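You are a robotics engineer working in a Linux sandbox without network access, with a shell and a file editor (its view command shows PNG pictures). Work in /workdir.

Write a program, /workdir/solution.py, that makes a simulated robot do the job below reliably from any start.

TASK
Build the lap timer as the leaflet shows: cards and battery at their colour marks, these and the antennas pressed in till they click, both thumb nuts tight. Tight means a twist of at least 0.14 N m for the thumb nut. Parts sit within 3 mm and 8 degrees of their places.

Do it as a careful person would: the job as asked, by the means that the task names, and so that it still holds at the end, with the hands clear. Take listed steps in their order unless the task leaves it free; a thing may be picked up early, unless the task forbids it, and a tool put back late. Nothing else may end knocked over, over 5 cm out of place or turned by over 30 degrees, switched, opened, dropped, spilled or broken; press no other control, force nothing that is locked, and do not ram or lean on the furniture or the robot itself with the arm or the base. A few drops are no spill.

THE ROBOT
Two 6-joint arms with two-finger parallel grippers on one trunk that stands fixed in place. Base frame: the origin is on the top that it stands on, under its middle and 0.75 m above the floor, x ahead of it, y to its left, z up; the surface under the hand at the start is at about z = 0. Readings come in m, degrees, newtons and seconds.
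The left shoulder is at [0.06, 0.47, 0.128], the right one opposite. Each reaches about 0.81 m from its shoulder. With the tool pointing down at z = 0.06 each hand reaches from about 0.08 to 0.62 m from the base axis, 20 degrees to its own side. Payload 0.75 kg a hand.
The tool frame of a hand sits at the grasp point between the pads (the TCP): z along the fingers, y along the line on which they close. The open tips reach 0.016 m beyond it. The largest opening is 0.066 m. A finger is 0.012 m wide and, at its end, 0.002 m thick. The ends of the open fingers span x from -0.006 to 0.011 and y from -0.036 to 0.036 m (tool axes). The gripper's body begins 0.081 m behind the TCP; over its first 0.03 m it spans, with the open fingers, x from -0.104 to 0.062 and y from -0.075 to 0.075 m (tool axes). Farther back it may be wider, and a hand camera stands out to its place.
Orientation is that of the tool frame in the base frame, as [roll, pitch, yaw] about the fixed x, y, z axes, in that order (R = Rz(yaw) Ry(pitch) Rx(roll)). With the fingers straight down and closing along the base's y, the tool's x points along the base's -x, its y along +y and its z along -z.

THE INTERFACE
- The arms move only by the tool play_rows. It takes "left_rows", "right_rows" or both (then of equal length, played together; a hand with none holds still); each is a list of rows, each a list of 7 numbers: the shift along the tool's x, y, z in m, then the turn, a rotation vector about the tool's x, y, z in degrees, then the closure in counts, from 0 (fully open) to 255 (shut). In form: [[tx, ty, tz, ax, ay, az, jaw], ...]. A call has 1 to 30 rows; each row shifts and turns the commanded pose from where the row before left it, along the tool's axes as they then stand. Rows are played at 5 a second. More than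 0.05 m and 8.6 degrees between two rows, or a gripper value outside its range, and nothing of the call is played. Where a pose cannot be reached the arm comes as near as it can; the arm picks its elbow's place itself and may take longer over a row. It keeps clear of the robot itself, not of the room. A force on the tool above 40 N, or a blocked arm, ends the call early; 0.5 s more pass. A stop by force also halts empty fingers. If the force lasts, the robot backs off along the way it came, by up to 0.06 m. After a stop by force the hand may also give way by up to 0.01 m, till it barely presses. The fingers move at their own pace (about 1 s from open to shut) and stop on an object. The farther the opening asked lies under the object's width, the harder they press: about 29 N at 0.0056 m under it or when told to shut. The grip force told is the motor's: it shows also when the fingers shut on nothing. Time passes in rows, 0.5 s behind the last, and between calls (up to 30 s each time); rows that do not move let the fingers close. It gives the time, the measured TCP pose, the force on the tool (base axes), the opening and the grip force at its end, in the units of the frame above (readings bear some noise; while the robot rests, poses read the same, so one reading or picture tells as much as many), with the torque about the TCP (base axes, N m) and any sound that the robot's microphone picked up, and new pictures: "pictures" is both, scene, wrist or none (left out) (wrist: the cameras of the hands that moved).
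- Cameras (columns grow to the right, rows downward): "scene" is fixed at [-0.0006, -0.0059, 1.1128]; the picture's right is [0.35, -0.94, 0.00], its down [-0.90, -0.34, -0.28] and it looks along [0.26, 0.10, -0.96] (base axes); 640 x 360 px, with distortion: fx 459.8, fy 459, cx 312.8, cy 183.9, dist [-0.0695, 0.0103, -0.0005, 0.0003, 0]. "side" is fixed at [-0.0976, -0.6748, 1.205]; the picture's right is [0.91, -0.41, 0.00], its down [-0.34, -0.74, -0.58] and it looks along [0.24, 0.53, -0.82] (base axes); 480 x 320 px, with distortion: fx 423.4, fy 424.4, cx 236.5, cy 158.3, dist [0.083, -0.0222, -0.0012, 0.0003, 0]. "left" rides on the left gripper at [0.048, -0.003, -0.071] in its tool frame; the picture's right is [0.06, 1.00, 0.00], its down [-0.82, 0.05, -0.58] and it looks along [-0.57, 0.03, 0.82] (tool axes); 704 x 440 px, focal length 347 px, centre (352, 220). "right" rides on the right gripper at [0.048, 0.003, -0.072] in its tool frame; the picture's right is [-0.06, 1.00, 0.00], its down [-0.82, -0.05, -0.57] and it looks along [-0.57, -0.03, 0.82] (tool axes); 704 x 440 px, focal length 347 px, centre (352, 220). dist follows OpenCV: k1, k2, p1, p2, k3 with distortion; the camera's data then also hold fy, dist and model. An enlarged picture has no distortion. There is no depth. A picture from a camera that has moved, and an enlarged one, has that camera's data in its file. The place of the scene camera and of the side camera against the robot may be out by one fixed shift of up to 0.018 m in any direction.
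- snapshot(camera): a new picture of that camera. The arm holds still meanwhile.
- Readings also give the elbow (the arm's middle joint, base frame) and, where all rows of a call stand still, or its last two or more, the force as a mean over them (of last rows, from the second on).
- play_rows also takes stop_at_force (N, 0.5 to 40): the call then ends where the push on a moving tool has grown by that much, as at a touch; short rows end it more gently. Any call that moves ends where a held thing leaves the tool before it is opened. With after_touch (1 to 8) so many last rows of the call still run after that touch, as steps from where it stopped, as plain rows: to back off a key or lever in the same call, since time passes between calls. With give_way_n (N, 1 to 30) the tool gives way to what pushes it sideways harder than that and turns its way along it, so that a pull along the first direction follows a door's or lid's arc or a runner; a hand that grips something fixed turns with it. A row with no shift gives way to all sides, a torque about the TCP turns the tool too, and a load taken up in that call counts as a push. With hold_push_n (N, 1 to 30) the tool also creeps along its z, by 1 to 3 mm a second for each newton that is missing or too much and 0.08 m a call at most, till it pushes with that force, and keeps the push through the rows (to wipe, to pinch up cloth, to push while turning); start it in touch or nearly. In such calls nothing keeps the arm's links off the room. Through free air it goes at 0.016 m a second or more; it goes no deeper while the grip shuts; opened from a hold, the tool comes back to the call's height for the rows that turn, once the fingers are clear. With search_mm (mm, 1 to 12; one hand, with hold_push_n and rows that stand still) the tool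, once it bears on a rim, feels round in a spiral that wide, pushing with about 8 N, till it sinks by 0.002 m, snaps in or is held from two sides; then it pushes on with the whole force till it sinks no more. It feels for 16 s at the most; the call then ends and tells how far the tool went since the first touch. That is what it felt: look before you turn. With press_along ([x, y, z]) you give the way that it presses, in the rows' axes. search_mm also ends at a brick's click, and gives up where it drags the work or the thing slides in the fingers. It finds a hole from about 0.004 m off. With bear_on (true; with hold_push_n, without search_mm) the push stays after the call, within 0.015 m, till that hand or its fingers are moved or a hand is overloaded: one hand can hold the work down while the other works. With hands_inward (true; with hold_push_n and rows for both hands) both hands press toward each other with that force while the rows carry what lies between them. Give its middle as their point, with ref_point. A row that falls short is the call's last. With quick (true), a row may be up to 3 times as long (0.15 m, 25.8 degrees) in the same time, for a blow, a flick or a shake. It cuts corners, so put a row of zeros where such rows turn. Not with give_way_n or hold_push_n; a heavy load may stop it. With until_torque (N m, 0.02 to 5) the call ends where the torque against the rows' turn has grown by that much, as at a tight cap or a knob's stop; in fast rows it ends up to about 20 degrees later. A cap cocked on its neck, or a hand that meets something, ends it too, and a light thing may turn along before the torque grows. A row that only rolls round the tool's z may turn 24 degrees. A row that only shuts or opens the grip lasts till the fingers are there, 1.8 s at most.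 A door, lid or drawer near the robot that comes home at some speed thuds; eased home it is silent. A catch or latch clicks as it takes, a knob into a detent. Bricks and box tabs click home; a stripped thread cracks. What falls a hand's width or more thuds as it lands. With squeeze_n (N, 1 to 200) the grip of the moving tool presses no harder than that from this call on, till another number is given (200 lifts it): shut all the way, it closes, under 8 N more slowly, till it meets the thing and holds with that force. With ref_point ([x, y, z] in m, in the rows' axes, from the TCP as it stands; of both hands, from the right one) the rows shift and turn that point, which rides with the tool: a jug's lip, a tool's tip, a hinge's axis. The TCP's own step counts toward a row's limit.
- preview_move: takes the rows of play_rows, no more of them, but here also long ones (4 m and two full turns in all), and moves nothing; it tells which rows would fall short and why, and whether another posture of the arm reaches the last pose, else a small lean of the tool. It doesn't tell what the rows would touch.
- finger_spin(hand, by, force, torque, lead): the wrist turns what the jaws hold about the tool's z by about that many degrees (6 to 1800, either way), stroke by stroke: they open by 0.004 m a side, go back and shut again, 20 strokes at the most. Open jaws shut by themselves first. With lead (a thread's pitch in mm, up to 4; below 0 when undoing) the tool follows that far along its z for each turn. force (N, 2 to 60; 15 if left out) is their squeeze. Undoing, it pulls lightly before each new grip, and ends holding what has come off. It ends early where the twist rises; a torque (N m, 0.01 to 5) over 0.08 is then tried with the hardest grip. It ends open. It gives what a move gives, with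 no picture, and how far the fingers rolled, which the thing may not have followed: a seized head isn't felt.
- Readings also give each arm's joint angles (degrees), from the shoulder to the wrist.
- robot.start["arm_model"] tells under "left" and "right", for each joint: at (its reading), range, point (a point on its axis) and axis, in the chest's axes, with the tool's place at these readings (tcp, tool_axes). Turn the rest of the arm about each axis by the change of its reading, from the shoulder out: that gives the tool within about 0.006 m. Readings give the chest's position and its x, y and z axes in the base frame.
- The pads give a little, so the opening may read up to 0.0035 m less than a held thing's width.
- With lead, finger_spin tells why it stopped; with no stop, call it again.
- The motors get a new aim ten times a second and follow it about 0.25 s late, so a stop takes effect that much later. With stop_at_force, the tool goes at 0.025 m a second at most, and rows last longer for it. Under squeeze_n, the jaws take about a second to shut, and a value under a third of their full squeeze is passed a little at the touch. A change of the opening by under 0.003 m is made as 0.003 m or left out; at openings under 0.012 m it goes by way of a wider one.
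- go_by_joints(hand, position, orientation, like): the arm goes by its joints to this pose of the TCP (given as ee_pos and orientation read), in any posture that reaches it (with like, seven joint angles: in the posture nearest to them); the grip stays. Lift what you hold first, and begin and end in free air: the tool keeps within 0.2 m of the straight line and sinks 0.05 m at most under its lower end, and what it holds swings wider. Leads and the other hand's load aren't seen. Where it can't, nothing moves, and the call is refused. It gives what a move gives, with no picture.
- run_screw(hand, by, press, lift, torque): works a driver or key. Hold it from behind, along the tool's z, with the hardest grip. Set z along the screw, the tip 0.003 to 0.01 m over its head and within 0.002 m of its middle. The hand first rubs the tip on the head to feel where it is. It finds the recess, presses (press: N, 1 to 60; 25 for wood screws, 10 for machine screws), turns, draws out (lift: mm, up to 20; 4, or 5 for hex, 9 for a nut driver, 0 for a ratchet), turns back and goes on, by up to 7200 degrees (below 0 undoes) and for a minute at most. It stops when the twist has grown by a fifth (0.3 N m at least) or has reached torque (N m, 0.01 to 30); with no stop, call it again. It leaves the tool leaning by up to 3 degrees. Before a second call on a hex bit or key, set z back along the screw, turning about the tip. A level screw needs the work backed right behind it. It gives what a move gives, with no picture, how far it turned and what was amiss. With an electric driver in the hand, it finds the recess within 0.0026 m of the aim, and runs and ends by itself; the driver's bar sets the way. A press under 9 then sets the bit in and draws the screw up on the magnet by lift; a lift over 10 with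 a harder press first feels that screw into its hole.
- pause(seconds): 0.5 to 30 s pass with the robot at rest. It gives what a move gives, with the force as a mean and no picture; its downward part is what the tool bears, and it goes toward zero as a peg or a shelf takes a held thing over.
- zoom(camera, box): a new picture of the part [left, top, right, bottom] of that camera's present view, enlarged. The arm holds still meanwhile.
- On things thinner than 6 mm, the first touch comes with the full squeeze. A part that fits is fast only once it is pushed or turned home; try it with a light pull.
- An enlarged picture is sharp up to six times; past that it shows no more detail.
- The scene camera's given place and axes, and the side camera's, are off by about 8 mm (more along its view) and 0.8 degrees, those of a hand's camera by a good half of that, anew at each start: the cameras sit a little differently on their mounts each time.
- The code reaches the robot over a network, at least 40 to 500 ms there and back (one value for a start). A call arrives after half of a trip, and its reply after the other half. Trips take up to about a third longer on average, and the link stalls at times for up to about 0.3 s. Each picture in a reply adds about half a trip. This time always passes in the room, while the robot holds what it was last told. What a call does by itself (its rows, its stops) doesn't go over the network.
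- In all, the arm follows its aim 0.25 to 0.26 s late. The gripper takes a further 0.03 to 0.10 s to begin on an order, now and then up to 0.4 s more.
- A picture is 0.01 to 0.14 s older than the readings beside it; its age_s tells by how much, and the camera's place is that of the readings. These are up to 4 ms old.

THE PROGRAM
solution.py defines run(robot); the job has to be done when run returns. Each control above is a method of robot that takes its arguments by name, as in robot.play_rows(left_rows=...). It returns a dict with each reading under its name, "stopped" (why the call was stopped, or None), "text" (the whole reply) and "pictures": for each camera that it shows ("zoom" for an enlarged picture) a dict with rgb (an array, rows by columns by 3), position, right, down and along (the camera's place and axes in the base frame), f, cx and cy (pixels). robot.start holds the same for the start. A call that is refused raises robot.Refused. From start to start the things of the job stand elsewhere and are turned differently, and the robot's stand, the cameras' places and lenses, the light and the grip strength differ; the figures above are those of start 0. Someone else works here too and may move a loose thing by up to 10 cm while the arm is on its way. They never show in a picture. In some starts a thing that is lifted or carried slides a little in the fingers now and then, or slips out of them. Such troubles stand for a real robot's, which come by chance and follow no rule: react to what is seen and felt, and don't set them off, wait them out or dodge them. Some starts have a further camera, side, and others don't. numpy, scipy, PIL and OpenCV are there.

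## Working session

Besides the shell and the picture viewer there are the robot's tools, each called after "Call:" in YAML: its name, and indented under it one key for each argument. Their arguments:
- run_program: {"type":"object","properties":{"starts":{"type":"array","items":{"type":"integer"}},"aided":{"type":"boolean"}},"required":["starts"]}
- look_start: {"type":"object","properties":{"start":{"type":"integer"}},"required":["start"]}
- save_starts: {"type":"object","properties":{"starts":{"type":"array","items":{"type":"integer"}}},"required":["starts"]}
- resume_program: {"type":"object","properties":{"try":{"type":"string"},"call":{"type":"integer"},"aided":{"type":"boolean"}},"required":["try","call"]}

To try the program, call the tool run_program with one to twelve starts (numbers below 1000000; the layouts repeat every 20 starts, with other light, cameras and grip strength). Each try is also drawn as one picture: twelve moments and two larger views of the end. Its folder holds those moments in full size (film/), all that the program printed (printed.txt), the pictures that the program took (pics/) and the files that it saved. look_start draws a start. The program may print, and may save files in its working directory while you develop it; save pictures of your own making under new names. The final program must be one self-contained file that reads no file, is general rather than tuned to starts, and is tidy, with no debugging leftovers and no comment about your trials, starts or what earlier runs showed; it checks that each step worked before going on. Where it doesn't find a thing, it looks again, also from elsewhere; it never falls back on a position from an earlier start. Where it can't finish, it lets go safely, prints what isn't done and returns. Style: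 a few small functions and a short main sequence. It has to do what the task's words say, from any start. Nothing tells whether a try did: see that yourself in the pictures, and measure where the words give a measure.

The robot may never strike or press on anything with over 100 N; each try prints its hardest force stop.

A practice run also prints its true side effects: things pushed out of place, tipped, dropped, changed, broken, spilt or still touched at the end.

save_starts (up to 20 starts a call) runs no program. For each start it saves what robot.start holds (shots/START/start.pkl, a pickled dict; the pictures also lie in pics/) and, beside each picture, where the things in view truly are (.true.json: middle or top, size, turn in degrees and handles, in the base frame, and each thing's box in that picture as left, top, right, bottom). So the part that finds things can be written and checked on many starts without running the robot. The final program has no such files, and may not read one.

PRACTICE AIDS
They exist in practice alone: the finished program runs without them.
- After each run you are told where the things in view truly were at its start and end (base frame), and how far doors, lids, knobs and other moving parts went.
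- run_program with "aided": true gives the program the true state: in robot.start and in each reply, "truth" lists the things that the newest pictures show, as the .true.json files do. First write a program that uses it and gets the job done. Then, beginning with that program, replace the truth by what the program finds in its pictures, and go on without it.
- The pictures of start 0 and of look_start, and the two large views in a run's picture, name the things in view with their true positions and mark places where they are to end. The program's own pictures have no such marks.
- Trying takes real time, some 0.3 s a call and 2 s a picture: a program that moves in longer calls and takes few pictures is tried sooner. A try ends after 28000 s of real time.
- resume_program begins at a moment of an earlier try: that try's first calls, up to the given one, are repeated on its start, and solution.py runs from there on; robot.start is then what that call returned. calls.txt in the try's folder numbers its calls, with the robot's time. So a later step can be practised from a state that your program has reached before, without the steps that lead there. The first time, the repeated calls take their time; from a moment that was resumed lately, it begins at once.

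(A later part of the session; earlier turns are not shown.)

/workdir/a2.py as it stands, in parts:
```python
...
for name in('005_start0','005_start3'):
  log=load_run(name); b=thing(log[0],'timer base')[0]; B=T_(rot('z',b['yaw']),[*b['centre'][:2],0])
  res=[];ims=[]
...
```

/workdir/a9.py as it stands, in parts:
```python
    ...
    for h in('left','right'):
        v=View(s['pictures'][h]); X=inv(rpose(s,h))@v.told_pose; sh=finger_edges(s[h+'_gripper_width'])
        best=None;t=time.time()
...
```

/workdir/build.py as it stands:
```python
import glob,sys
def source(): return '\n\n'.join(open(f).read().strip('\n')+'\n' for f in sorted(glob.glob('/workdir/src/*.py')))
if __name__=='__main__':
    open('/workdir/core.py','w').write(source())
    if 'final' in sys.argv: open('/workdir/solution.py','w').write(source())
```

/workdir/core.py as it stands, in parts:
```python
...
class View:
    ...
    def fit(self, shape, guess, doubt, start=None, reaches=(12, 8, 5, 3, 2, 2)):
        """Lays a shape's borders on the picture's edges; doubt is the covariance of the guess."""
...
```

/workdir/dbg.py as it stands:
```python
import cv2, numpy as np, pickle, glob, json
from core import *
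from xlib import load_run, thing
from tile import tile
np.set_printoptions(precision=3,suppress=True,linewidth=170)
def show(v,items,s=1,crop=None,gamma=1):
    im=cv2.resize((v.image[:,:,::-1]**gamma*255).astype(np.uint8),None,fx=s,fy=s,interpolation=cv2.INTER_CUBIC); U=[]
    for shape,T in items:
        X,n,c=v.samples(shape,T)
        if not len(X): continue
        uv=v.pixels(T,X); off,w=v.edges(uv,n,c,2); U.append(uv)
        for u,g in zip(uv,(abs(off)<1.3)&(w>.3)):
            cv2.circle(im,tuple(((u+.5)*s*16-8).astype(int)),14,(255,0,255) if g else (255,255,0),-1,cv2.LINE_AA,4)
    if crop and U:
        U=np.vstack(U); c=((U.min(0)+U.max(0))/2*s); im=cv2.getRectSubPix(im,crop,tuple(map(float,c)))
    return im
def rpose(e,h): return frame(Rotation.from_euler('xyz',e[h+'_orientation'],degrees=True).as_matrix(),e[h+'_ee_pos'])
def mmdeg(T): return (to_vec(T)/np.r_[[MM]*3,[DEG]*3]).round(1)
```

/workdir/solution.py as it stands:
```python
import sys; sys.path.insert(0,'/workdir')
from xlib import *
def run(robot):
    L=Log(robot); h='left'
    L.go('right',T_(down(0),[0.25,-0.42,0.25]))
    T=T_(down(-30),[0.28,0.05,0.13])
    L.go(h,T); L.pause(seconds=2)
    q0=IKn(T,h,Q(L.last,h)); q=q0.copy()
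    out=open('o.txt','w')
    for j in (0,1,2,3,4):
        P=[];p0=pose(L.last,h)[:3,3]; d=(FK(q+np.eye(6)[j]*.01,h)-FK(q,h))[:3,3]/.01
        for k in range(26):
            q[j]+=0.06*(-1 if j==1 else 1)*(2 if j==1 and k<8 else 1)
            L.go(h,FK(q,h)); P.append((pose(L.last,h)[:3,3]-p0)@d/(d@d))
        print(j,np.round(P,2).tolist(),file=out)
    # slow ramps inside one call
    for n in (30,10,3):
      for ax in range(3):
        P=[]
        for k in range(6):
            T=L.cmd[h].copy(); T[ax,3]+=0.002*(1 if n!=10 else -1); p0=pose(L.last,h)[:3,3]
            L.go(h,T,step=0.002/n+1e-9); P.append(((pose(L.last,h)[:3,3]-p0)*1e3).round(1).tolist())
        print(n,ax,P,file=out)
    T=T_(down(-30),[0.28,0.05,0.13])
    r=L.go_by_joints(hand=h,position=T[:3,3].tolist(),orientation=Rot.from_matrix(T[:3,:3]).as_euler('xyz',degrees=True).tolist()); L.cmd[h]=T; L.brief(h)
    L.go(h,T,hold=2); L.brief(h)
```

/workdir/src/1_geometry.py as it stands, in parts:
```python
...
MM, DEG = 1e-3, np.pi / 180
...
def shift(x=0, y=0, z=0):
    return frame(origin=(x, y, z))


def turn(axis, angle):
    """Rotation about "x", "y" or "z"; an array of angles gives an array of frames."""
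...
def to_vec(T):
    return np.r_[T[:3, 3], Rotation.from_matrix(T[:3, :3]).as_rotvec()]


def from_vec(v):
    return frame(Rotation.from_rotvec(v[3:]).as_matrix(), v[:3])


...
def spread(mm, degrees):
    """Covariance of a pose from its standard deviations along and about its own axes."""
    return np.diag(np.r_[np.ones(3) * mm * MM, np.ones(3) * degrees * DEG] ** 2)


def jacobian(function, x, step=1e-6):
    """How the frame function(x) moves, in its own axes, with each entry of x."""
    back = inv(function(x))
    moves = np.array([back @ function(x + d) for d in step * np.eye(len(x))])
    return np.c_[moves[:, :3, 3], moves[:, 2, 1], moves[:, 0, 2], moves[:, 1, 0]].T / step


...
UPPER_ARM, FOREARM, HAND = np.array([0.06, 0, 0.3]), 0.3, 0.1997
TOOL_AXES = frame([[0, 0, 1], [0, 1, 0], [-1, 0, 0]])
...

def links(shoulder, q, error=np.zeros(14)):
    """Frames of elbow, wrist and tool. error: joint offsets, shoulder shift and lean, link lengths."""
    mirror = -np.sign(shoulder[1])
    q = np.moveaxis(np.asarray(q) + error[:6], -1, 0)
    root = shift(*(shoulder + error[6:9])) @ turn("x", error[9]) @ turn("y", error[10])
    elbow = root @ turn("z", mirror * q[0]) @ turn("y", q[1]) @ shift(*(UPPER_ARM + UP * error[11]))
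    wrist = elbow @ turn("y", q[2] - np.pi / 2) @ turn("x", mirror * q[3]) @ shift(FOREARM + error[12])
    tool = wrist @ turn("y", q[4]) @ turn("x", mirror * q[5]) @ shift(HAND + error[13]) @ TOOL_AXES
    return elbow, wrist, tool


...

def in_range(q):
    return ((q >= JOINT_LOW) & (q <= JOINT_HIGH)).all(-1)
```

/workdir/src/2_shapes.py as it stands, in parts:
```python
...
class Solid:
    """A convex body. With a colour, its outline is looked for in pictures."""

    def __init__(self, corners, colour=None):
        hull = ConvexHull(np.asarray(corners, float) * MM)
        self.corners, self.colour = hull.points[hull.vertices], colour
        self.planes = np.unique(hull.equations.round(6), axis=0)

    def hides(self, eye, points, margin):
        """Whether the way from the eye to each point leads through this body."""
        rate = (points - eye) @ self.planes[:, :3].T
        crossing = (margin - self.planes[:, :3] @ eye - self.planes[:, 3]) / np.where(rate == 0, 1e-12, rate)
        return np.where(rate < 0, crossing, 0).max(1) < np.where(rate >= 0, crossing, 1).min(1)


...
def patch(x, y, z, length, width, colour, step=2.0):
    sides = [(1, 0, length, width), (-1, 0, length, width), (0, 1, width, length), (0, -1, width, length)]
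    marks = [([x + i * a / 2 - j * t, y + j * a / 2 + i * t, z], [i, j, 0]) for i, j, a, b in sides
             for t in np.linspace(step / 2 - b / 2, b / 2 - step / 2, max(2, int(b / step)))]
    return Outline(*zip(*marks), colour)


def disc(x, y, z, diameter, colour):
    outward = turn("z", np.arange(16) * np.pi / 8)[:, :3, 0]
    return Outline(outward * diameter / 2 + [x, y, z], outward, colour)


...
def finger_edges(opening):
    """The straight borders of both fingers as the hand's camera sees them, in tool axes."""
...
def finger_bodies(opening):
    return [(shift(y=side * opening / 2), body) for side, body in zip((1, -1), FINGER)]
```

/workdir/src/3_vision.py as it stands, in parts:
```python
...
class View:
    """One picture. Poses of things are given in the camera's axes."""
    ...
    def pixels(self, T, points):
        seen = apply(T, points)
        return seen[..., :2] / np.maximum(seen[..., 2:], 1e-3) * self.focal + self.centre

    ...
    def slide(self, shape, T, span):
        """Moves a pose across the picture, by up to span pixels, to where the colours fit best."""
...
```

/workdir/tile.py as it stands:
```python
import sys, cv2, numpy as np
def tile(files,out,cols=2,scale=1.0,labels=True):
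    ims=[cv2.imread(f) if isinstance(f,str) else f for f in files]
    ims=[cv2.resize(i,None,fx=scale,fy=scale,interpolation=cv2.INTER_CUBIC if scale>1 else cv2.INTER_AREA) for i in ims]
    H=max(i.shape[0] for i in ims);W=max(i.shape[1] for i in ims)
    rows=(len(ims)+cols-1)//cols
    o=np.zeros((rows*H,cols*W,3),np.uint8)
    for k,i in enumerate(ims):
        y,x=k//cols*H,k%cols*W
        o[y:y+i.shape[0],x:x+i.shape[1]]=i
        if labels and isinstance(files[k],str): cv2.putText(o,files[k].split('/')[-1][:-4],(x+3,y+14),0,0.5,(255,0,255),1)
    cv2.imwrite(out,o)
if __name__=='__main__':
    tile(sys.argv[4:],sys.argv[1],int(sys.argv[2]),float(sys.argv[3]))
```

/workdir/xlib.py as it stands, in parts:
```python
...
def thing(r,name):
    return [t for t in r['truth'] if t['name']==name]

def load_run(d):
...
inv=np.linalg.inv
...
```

View /workdir/v/a.png

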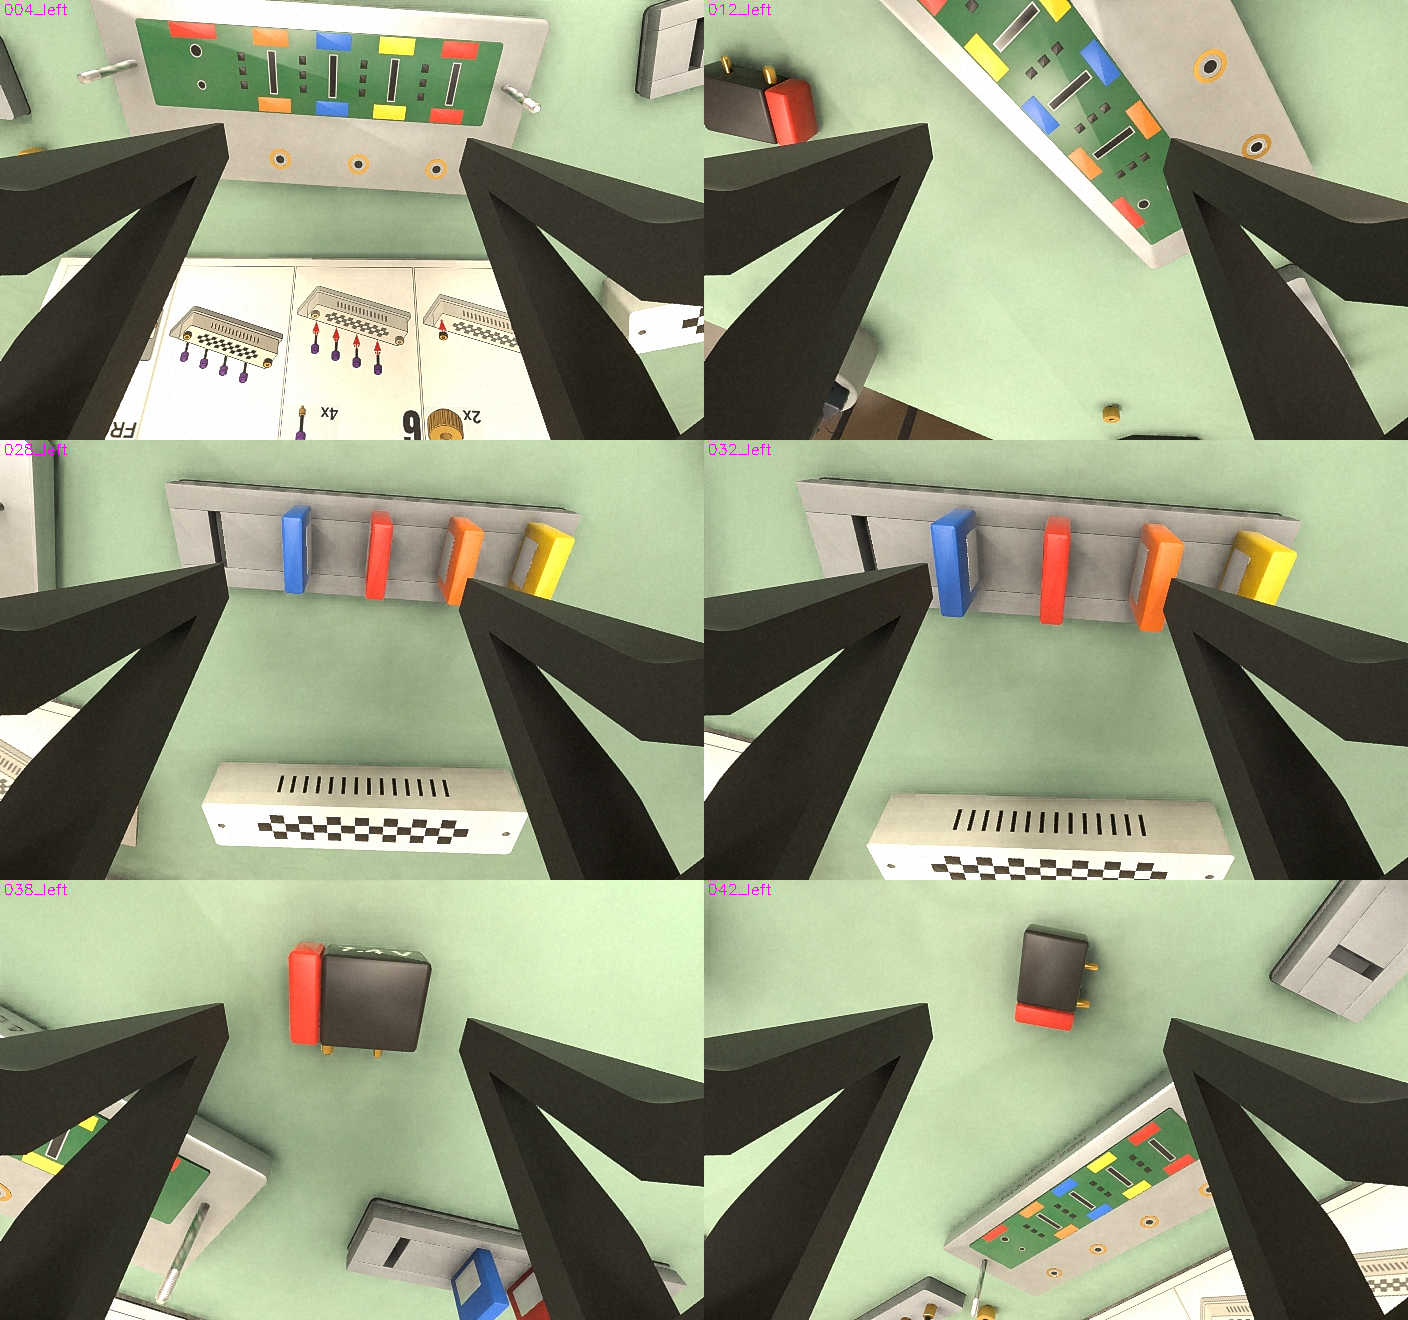

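View /workdir/v/b.png

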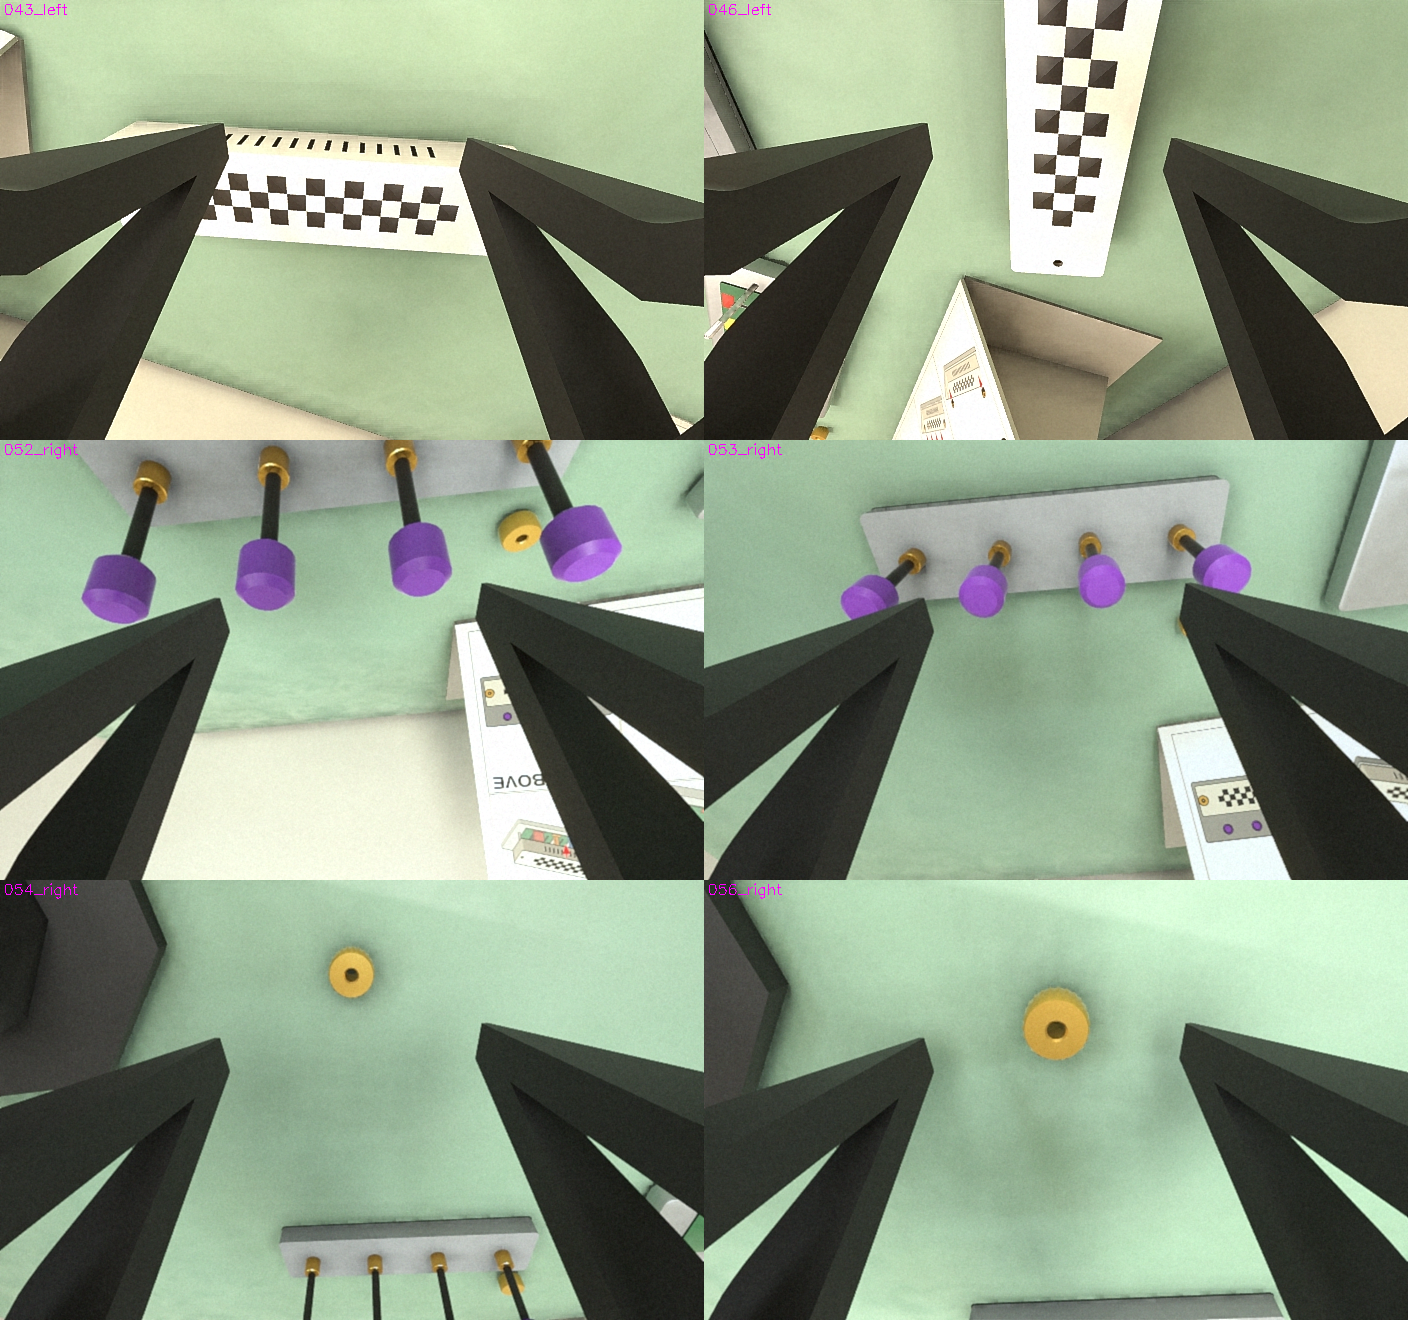

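```bash
cd /workdir && python3 - <<'E'
s=open('src/1_geometry.py').read()
a=s.index('def links('); b=s.index('def in_range')
s=s[:a]+'''def links(mirror, q):
    """Frames of elbow, wrist and tool, from the shoulder; mirror is -1 for the left arm and 1 for the right."""
    q = np.moveaxis(q, -1, 0)
    elbow = turn("z", mirror * q[0]) @ turn("y", q[1]) @ shift(*UPPER_ARM)
    wrist = elbow @ turn("y", q[2] - np.pi / 2) @ turn("x", mirror * q[3]) @ shift(FOREARM)
    return elbow, wrist, wrist @ turn("y", q[4]) @ turn("x", mirror * q[5]) @ shift(HAND) @ TOOL_AXES


def joints_for(mirror, T):
    """Joint angles with the elbow up and the wrist bent down; NaN where T is out of reach."""
    wrist = T[..., :3, 3] - HAND * T[..., :3, 2]
    span, upper, crank = norm(wrist, axis=-1), norm(UPPER_ARM), np.arctan2(UPPER_ARM[0], UPPER_ARM[2])
    with np.errstate(invalid="ignore"):
        lean = np.arccos(wrist[..., 2] / span) - np.arccos((upper**2 + span**2 - FOREARM**2) / (2 * upper * span))
        bend = np.arccos((span**2 - upper**2 - FOREARM**2) / (2 * upper * FOREARM))
    heading = np.arctan2(wrist[..., 1], wrist[..., 0])
    R = turn("y", np.pi / 2 - lean - bend) @ turn("z", -heading) @ T @ TOOL_AXES.T
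    return np.stack([mirror * heading, lean - crank, bend + crank,
                     mirror * np.arctan2(R[..., 1, 0], -R[..., 2, 0]), np.arccos(R[..., 0, 0].clip(-1, 1)),
                     mirror * np.arctan2(R[..., 0, 1], R[..., 0, 2])], -1)


'''+s[b:]
open('src/1_geometry.py','w').write(s)
E
python3 build.py
cat > b1.py <<'E'
from dbg import *
import sys,time
MARKS={"red":-80,"yellow":-44,"blue":-8,"orange":28}
BASE=[patch(x,-18+s*18.8,13.3,20,8.4,c) for c,x in MARKS.items() for s in (1,-1)]+[patch(x,-18,13.3,3.4,23,"dark") for x in MARKS.values()]
BASE+=[patch(72,-38,13.3,26,7.6,"red"),disc(72,-8.5,13.3,3.8,"dark"),disc(72,-27.5,13.3,5.6,"dark"),patch(0,-18,12.9,208,48,"green",5)]
for x in(-81,-27,27,81): BASE+=[disc(x,38,12,14.4,"brass"),disc(x,38,12.2,5.8,"dark")]
class Cal:
    def __init__(s,start,base):
        sig=np.r_[[2*DEG]*6,3*MM,3*MM,6*MM,[.3*DEG]*3,[.5*MM]*3,[8*MM]*3,[1*DEG]*3]
        s.x=np.zeros(45); s.x[42:]=base; s.P=np.diag(np.r_[sig,sig,2*MM,2*MM,1*DEG]**2)
        s.mount={h:inv(rpose(start,h))@View(start['pictures'][h]).told_pose for h in('left','right')}
    def err(s,h,x): return x[:21] if h=='left' else x[21:42]
    def tool(s,h,q,x):
        e=s.err(h,x); m=-1 if h=='left' else 1
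        return shift(.06,-m*.47,.128)@from_vec(e[6:12])@links(m,q+e[:6])[2]@shift(*e[12:15])
    def eye(s,h,x): return s.mount[h]@from_vec(s.err(h,x)[15:21])
    def cam(s,h,q,x): return s.tool(h,q,x)@s.eye(h,x)
    def base(s,x): return shift(*x[42:44])@turn('z',x[44])
    def observe(s,v,shape,rel,noise,starts=(0,),span=45):
        guess,J=rel(s.x),jacobian(rel,s.x)
        doubt=1.001*J@s.P@J.T+noise
        big=np.sqrt(np.trace(doubt[:3,:3]))>3*MM
        fs=[v.fit(shape,guess,doubt,v.slide(shape,shift(z=d)@guess,span) if big else None,(20,12,8,5,3,2,2) if big else (8,5,3,2,2)) for d in (starts if big else (0,))]
        f=max(fs,key=lambda f:f.hits)
        if f.share>.6 and f.hits>40:
            K=s.P@J.T@inv(doubt); s.x=s.x+K@to_vec(inv(guess)@f.pose); s.P=s.P-K@(doubt-f.doubt)@K.T
        return f,guess
def Qr(e,h):
    m=-1 if h=='left' else 1
    return joints_for(m,shift(-.06,m*.47,-.128)@rpose(e,h))
def calibrate(L,idx=None,verbose=True):
    b=thing(L[0],'timer base')[0]
    C=Cal(L[0],[*b['centre'][:2],b['yaw']*DEG])
    for h in('left','right'):
        C.observe(View(L[0]['pictures'][h]),finger_edges(L[0][h+'_gripper_width']),lambda x:inv(C.eye(h,x)),spread(.1,.05),(-.012,0,.012))
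    for e in L[1:]:
        if idx and e['n'] not in idx: continue
        for h in('left','right'):
            if h in e['pictures'] and 'rgb' in e['pictures'][h]:
                v=View(e['pictures'][h]); q=Qr(e,h); t=time.time()
                v.blockers=[(inv(C.eye(h,C.x))@T,b) for T,b in finger_bodies(e[h+'_gripper_width'])]
                f,g=C.observe(v,BASE,lambda x:inv(C.cam(h,q,x))@C.base(x),spread(.3,.1),(-.015,0,.015),90)
                if verbose: print(e['n'],h,f.hits,round(f.share,2),mmdeg(inv(g)@f.pose),round(time.time()-t,2))
    return C
if __name__=='__main__':
    C=calibrate(load_run(sys.argv[1]))
    u=np.r_[[DEG]*6,[MM]*3,[DEG]*3,[MM]*6,[DEG]*3]
    for h in('left','right'): print((C.err(h,C.x)/u).round(1)); print((C.err(h,np.sqrt(np.diag(C.P)))/u).round(1))
E
python3 b1.py 005_start3
```

```text
3 left 0 0 [-7.7 -3.7 12.3 -0.   0.  -0. ] 0.02
4 left 0 0 [-7.8 -3.7 12.3  0.  -0.  -0. ] 0.02
5 left 0 0 [-7.8 -3.7 12.3 -0.  -0.  -0. ] 0.02
6 left 0 0 [-7.8 -3.7 12.3  0.  -0.   0. ] 0.02
7 left 0 0 [-7.8 -3.7 12.3 -0.  -0.   0. ] 0.02
8 left 322 0.56 [-7.8  9.5  9.3 -0.5  2.   1.7] 0.3
9 left 345 0.69 [-7.   4.5 12.9 -1.1  2.1  1.6] 0.28
10 left 292 0.75 [-2.9  0.   0.6  0.4  0.3 -0.2] 0.24
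11 left 442 0.73 [-0.  -1.5  0.6 -0.4  0.2 -0.1] 0.03
12 left 306 0.55 [ 1.3 -0.6  1.2 -0.  -0.1 -0.1] 0.03
13 left 336 0.62 [ 0.9 -0.8  1.   0.  -0.2 -0.1] 0.03
14 left 331 0.81 [ 0.2 -0.1 -0.1  0.  -0.  -0. ] 0.03
15 left 285 0.59 [-0.2  0.5 -0.  -0.  -0.  -0.1] 0.03
16 left 348 0.77 [ 0.3 -0.1  0.   0.   0.1 -0.1] 0.03
17 left 433 0.73 [-0.   0.2  0.1 -0.  -0.   0. ] 0.03
18 left 324 0.71 [ 0.2 -0.1 -0.2  0.  -0.  -0. ] 0.03
19 left 373 0.9 [ 0.1  0.4  0.   0.   0.1 -0. ] 0.03
20 left 457 0.74 [ 0.   0.3 -0.1  0.   0.   0. ] 0.04
21 left 453 0.77 [-0.1 -0.1  0.2 -0.   0.   0. ] 0.03
22 left 452 0.9 [ 0.1  0.3 -0.1  0.   0.   0. ] 0.03
23 left 429 0.69 [-0.   0.2 -0.4  0.   0.  -0. ] 0.03
24 left 427 0.73 [-0.  0.  0.  0. -0. -0.] 0.03
25 left 365 0.84 [-0.1 -0.2  0.1  0.  -0.  -0.1] 0.03
26 left 283 0.75 [-0.2 -0.2 -0.   0.   0.   0. ] 0.03
27 left 470 0.84 [ 0.   0.3 -0.1  0.   0.   0. ] 0.03
28 left 416 0.85 [-0.  -0.   0.1  0.  -0.  -0.1] 0.03
29 left 288 0.57 [-0.2  0.   0.  -0.  -0.  -0. ] 0.03
30 left 322 0.87 [ 0.  -0.1  0.   0.   0.  -0. ] 0.03
31 left 313 0.72 [ 0.   0.1 -0.   0.   0.   0. ] 0.03
32 left 349 0.69 [-0.2 -0.1 -0.1 -0.   0.  -0. ] 0.03
33 left 342 0.82 [-0.2 -0.  -0.   0.   0.   0. ] 0.03
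35 right 0 0 [-8.1 -3.1 12.3 -0.  -0.   0. ] 0.02
36 right 0 0 [-8.1 -3.1 12.3 -0.   0.   0. ] 0.02
37 right 0 0 [-8.1 -3.  12.3 -0.  -0.  -0. ] 0.02
38 right 0 0 [-8.1 -3.1 12.2  0.  -0.  -0. ] 0.02
39 right 0 0 [-8.1 -3.1 12.3 -0.  -0.   0. ] 0.02
40 right 477 0.85 [-2.9  4.1  7.7  0.7  0.4 -1.2] 0.29
41 right 452 0.82 [-0.2  1.  -0.   0.1 -0.1 -0. ] 0.03
42 right 541 0.91 [ 0.4 -0.2  0.9  0.1  0.  -0.1] 0.03
43 right 478 0.89 [-0.4 -0.  -0.2 -0.  -0.   0.1] 0.03
44 right 399 0.84 [ 0.4 -0.1 -0.1  0.  -0.  -0. ] 0.03
45 right 522 0.84 [-0.2 -0.2  0.1 -0.   0.1  0. ] 0.03
46 right 267 0.69 [-0.2  0.1  0.1  0.   0.  -0. ] 0.03
47 right 335 0.69 [-0.1  0.1  0.  -0.  -0.   0. ] 0.03
48 right 473 0.85 [ 0.1 -0.2 -0.1 -0.   0.   0. ] 0.03
49 right 453 0.82 [ 0.1 -0.3 -0.2 -0.   0.   0. ] 0.03
50 right 419 0.76 [ 0.  0. -0. -0.  0. -0.] 0.03
51 right 440 0.75 [-0.4  0.3 -0.1  0.   0.  -0. ] 0.03
52 right 513 0.83 [ 0.  -0.3 -0.3  0.  -0.   0. ] 0.03
53 right 261 0.71 [ 0.  -0.1 -0.2  0.   0.  -0. ] 0.03
54 right 566 0.93 [-0.1 -0.1  0.2  0.   0.   0. ] 0.04
55 right 523 0.9 [ 0.2  0.1  0.1  0.   0.  -0. ] 0.03
56 right 513 0.83 [-0.4 -0.1  0.1 -0.   0.   0. ] 0.04
57 right 455 0.86 [ 0.1 -0.1 -0.1 -0.  -0.   0. ] 0.03
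58 right 484 0.85 [-0.  -0.2 -0.1  0.  -0.   0. ] 0.03
59 right 291 0.79 [-0.2  0.1  0.   0.   0.  -0. ] 0.03
60 right 512 0.83 [-0.3 -0.   0.2 -0.   0.   0. ] 0.03
61 right 532 0.88 [ 0.1  0.3  0.1 -0.  -0.   0. ] 0.03
62 right 371 0.7 [ 0.  -0.1 -0.1  0.  -0.  -0. ] 0.03
63 right 502 0.86 [-0.1  0.2  0.1 -0.   0.  -0. ] 0.03
64 right 284 0.81 [ 0.2  0.  -0.1 -0.  -0.   0. ] 0.03
65 right 380 0.7 [-0.1  0.2  0.1 -0.   0.   0. ] 0.03
[ 1.1  0.6 -0.1 -1.5 -2.  -1.6 -2.   0.4 -3.9  0.3 -0.6 -0.   0.1 -0.1  0.3 -2.1 -0.5 12.5 -0.  -0.2  0.5]
[0.4 0.2 0.1 0.  0.1 0.1 2.4 1.5 0.9 0.1 0.1 0.3 0.3 0.3 0.4 0.3 0.3 0.3 0.1 0.1 0.1]
[-0.5  0.2 -0.  -0.   1.3 -1.5 -0.1  1.1 -5.3  0.  -0.2 -0.   0.1  0.1  0.1  1.6 -2.9  1.2 -0.2 -0.4  0.3]
[0.4 0.2 0.1 0.  0.1 0.1 2.5 1.5 0.8 0.2 0.1 0.3 0.3 0.3 0.4 0.3 0.3 0.3 0.1 0.1 0.1]
```

```bash
cd /workdir && cat > b2.py <<'E'
from b1 import *
L=load_run('005_start3'); C=calibrate(L,verbose=False); ims=[]
for n in (12,15,29,46,53,62):
    e=L[n]; h=list(e['pictures'])[0]; v=View(e['pictures'][h]); q=Qr(e,h)
    v.blockers=[(inv(C.eye(h,C.x))@T,b) for T,b in finger_bodies(e[h+'_gripper_width'])]
    im=show(v,[(BASE,inv(C.cam(h,q,C.x))@C.base(C.x))])
    for T,b in v.blockers: cv2.polylines(im,[cv2.convexHull(v.pixels(T,b.corners).astype(np.int32))],True,(0,0,255))
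    ims.append(im)
tile(ims,'v/a.png',2,1)
E
python3 b2.py; cat tile.py
```

```text
import sys, cv2, numpy as np
def tile(files,out,cols=2,scale=1.0,labels=True):
    ims=[cv2.imread(f) if isinstance(f,str) else f for f in files]
    ims=[cv2.resize(i,None,fx=scale,fy=scale,interpolation=cv2.INTER_CUBIC if scale>1 else cv2.INTER_AREA) for i in ims]
    H=max(i.shape[0] for i in ims);W=max(i.shape[1] for i in ims)
    rows=(len(ims)+cols-1)//cols
    o=np.zeros((rows*H,cols*W,3),np.uint8)
    for k,i in enumerate(ims):
        y,x=k//cols*H,k%cols*W
        o[y:y+i.shape[0],x:x+i.shape[1]]=i
        if labels and isinstance(files[k],str): cv2.putText(o,files[k].split('/')[-1][:-4],(x+3,y+14),0,0.5,(255,0,255),1)
    cv2.imwrite(out,o)
if __name__=='__main__':
    tile(sys.argv[4:],sys.argv[1],int(sys.argv[2]),float(sys.argv[3]))
```

View /workdir/v/a.png

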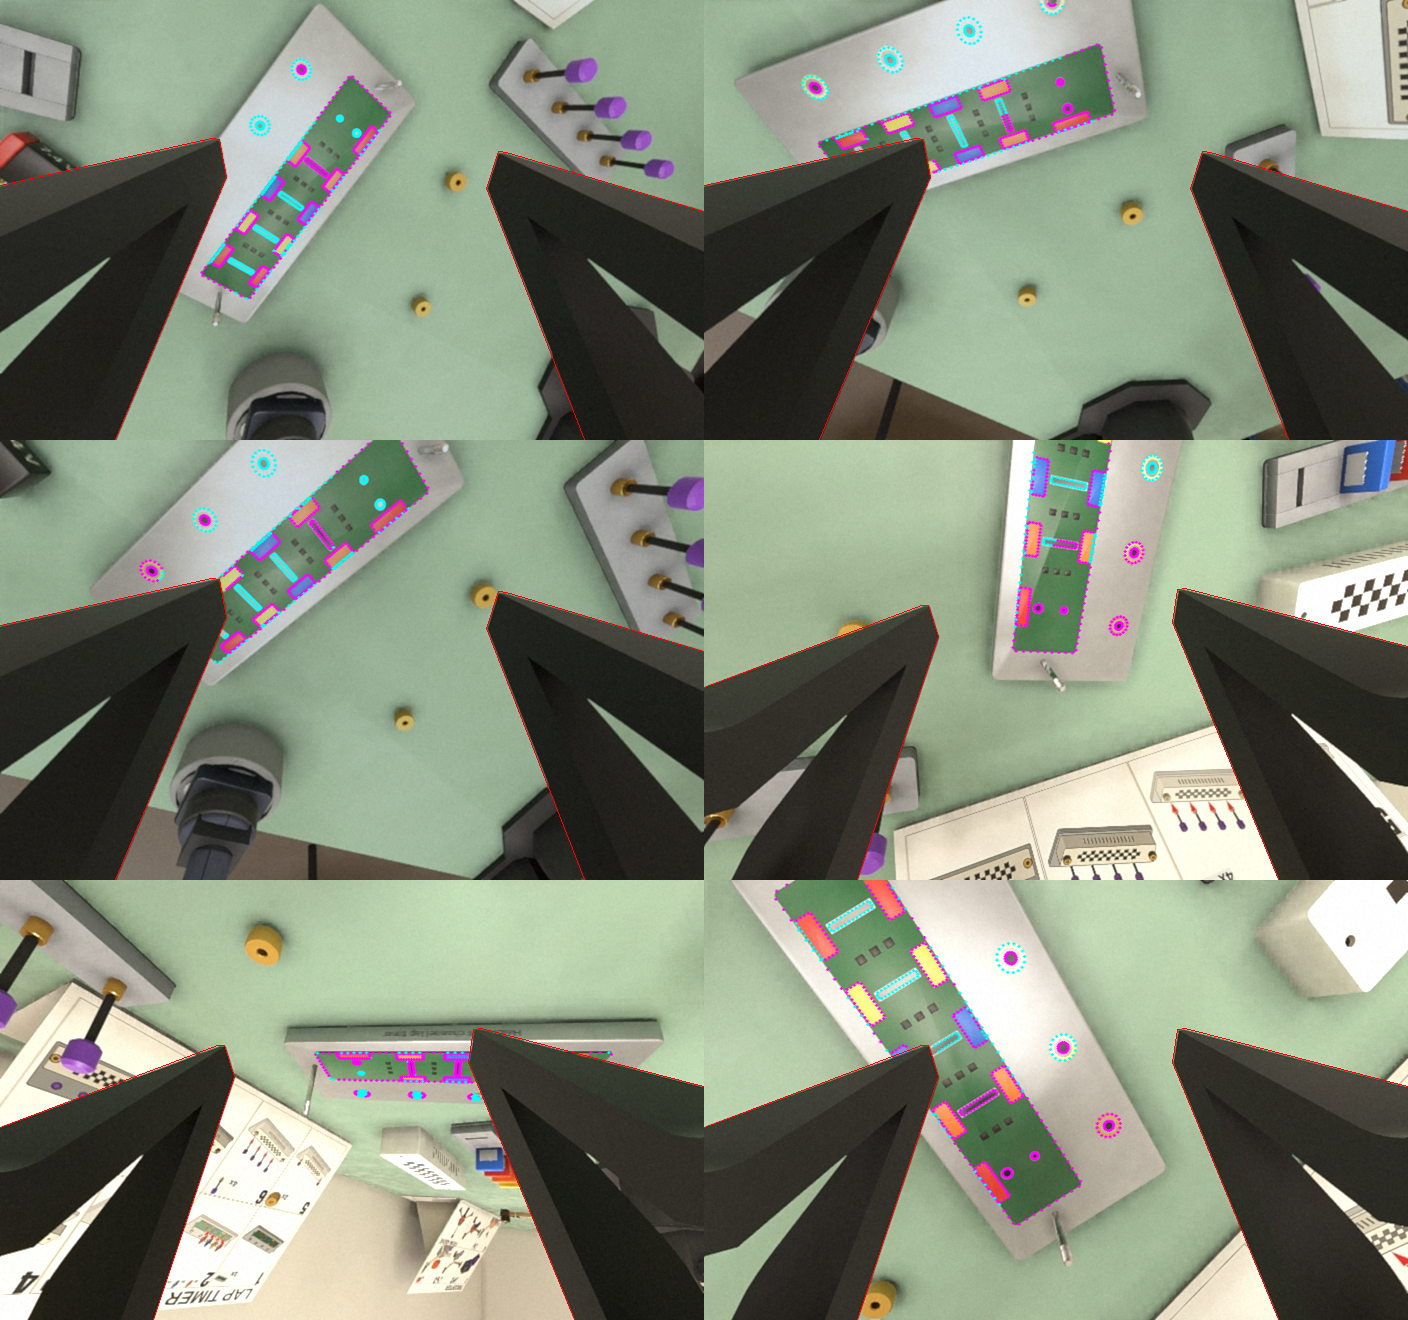

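```bash
cd /workdir && cat > b3.py <<'E'
from b1 import *
L=load_run('004'); C=calibrate(L,idx=list(range(4,21))+list(range(43,48)),verbose=True)
pickle.dump((C.x,C.P),open('cal004.pkl','wb'))
for t in L[0]['truth']: print(t['name'],t['centre'],t['size'],t['yaw'],t['tilt'])
def crop(n,c,w,s):
    e=L[n]; h=list(e['pictures'])[0]; im=e['pictures'][h]['rgb'][:,:,::-1]
    return cv2.resize(cv2.getRectSubPix(np.ascontiguousarray(im),w,c),None,fx=s,fy=s,interpolation=cv2.INTER_CUBIC)
tile([L[n]['pictures']['left']['rgb'][:,:,::-1] for n in (22,23,25,26,27,29,30,34)],'v/a.png',2,1)
E
python3 b3.py
```

```text
4 left 519 0.88 [-6.4  7.6  3.4  1.9  2.2  0.5] 0.3
5 left 518 0.91 [-0.3 -0.1  0.4  0.   0.   0.1] 0.03
6 left 448 0.93 [-0.2 -0.2 -0.2  0.   0.   0. ] 0.03
7 left 502 0.93 [ 0.2 -0.5 -0.1  0.   0.   0. ] 0.03
8 left 451 0.91 [ 0.1 -0.1 -0.1 -0.1 -0.   0. ] 0.03
9 left 405 0.91 [ 0.3  0.4 -0.   0.  -0.   0. ] 0.03
10 left 346 0.87 [ 0.1  0.1 -0.1 -0.  -0.  -0. ] 0.03
11 left 398 0.81 [-0.   0.  -0.1  0.  -0.   0. ] 0.03
12 left 405 0.9 [-0.1 -0.1 -0.2 -0.   0.   0. ] 0.03
13 left 515 0.92 [ 0.1 -0.1  0.1 -0.   0.  -0. ] 0.03
14 left 422 0.93 [ 0.2  0.2 -0.1 -0.  -0.   0. ] 0.03
15 left 317 0.87 [ 0.   0.  -0.1  0.  -0.  -0. ] 0.03
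16 left 352 0.77 [-0.4  0.4 -0.   0.   0.  -0. ] 0.03
17 left 426 0.93 [ 0.2 -0.2  0.3 -0.  -0.  -0.1] 0.03
18 left 267 0.92 [ 0.  -0.1 -0.1 -0.   0.  -0. ] 0.03
19 left 0 0 [ 0. -0.  0. -0. -0.  0.] 0.01
20 left 526 0.92 [ 0.2  0.   0.  -0.   0.  -0. ] 0.03
43 right 499 0.9 [-5.9 -2.4  7.5  0.6  0.6  4.4] 0.3
44 right 463 0.9 [-0.1  0.4 -0.   0.1  0.   0. ] 0.03
45 right 413 0.88 [-0.2  0.1 -0.   0.1  0.2 -0. ] 0.03
46 right 374 0.91 [ 0.5 -0.2  0.3  0.1 -0.   0. ] 0.03
47 right 341 0.89 [-0.1  0.2 -0.  -0.  -0.   0. ] 0.03
timer base [0.346, 0.02, 0.031] [0.256, 0.112, 0.062] -90.0 0
timer cover [0.461, 0.395, 0.02] [0.244, 0.058, 0.039] 115.0 0
receiver card [0.265, 0.308, 0.025] [0.034, 0.009, 0.037] -159.0 0
receiver card [0.238, 0.379, 0.025] [0.034, 0.009, 0.037] -159.0 1
receiver card [0.279, 0.273, 0.026] [0.034, 0.009, 0.037] -159.0 0
receiver card [0.251, 0.344, 0.025] [0.034, 0.009, 0.037] -159.0 1
timer battery [0.203, 0.129, 0.011] [0.044, 0.022, 0.037] -56.0 90
thumb nut [0.401, -0.19, 0.007] [0.02, 0.02, 0.013] 154.0 0
thumb nut [0.124, -0.289, 0.007] [0.02, 0.02, 0.013] 78.0 0
antenna [0.342, -0.206, 0.043] [0.018, 0.018, 0.074] 177.0 0
antenna [0.34, -0.253, 0.043] [0.018, 0.018, 0.074] 177.0 0
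antenna [0.337, -0.301, 0.043] [0.018, 0.018, 0.074] 177.0 0
antenna [0.334, -0.349, 0.043] [0.018, 0.018, 0.074] 177.0 0
antenna holder [0.338, -0.277, 0.007] [0.19, 0.05, 0.014] -93.0 0
card holder [0.269, 0.306, 0.007] [0.2, 0.05, 0.014] -69.0 0
leaflet [0.577, 0.006, 0.133] [0.42, 0.193, 0.265] -86.0 0
```

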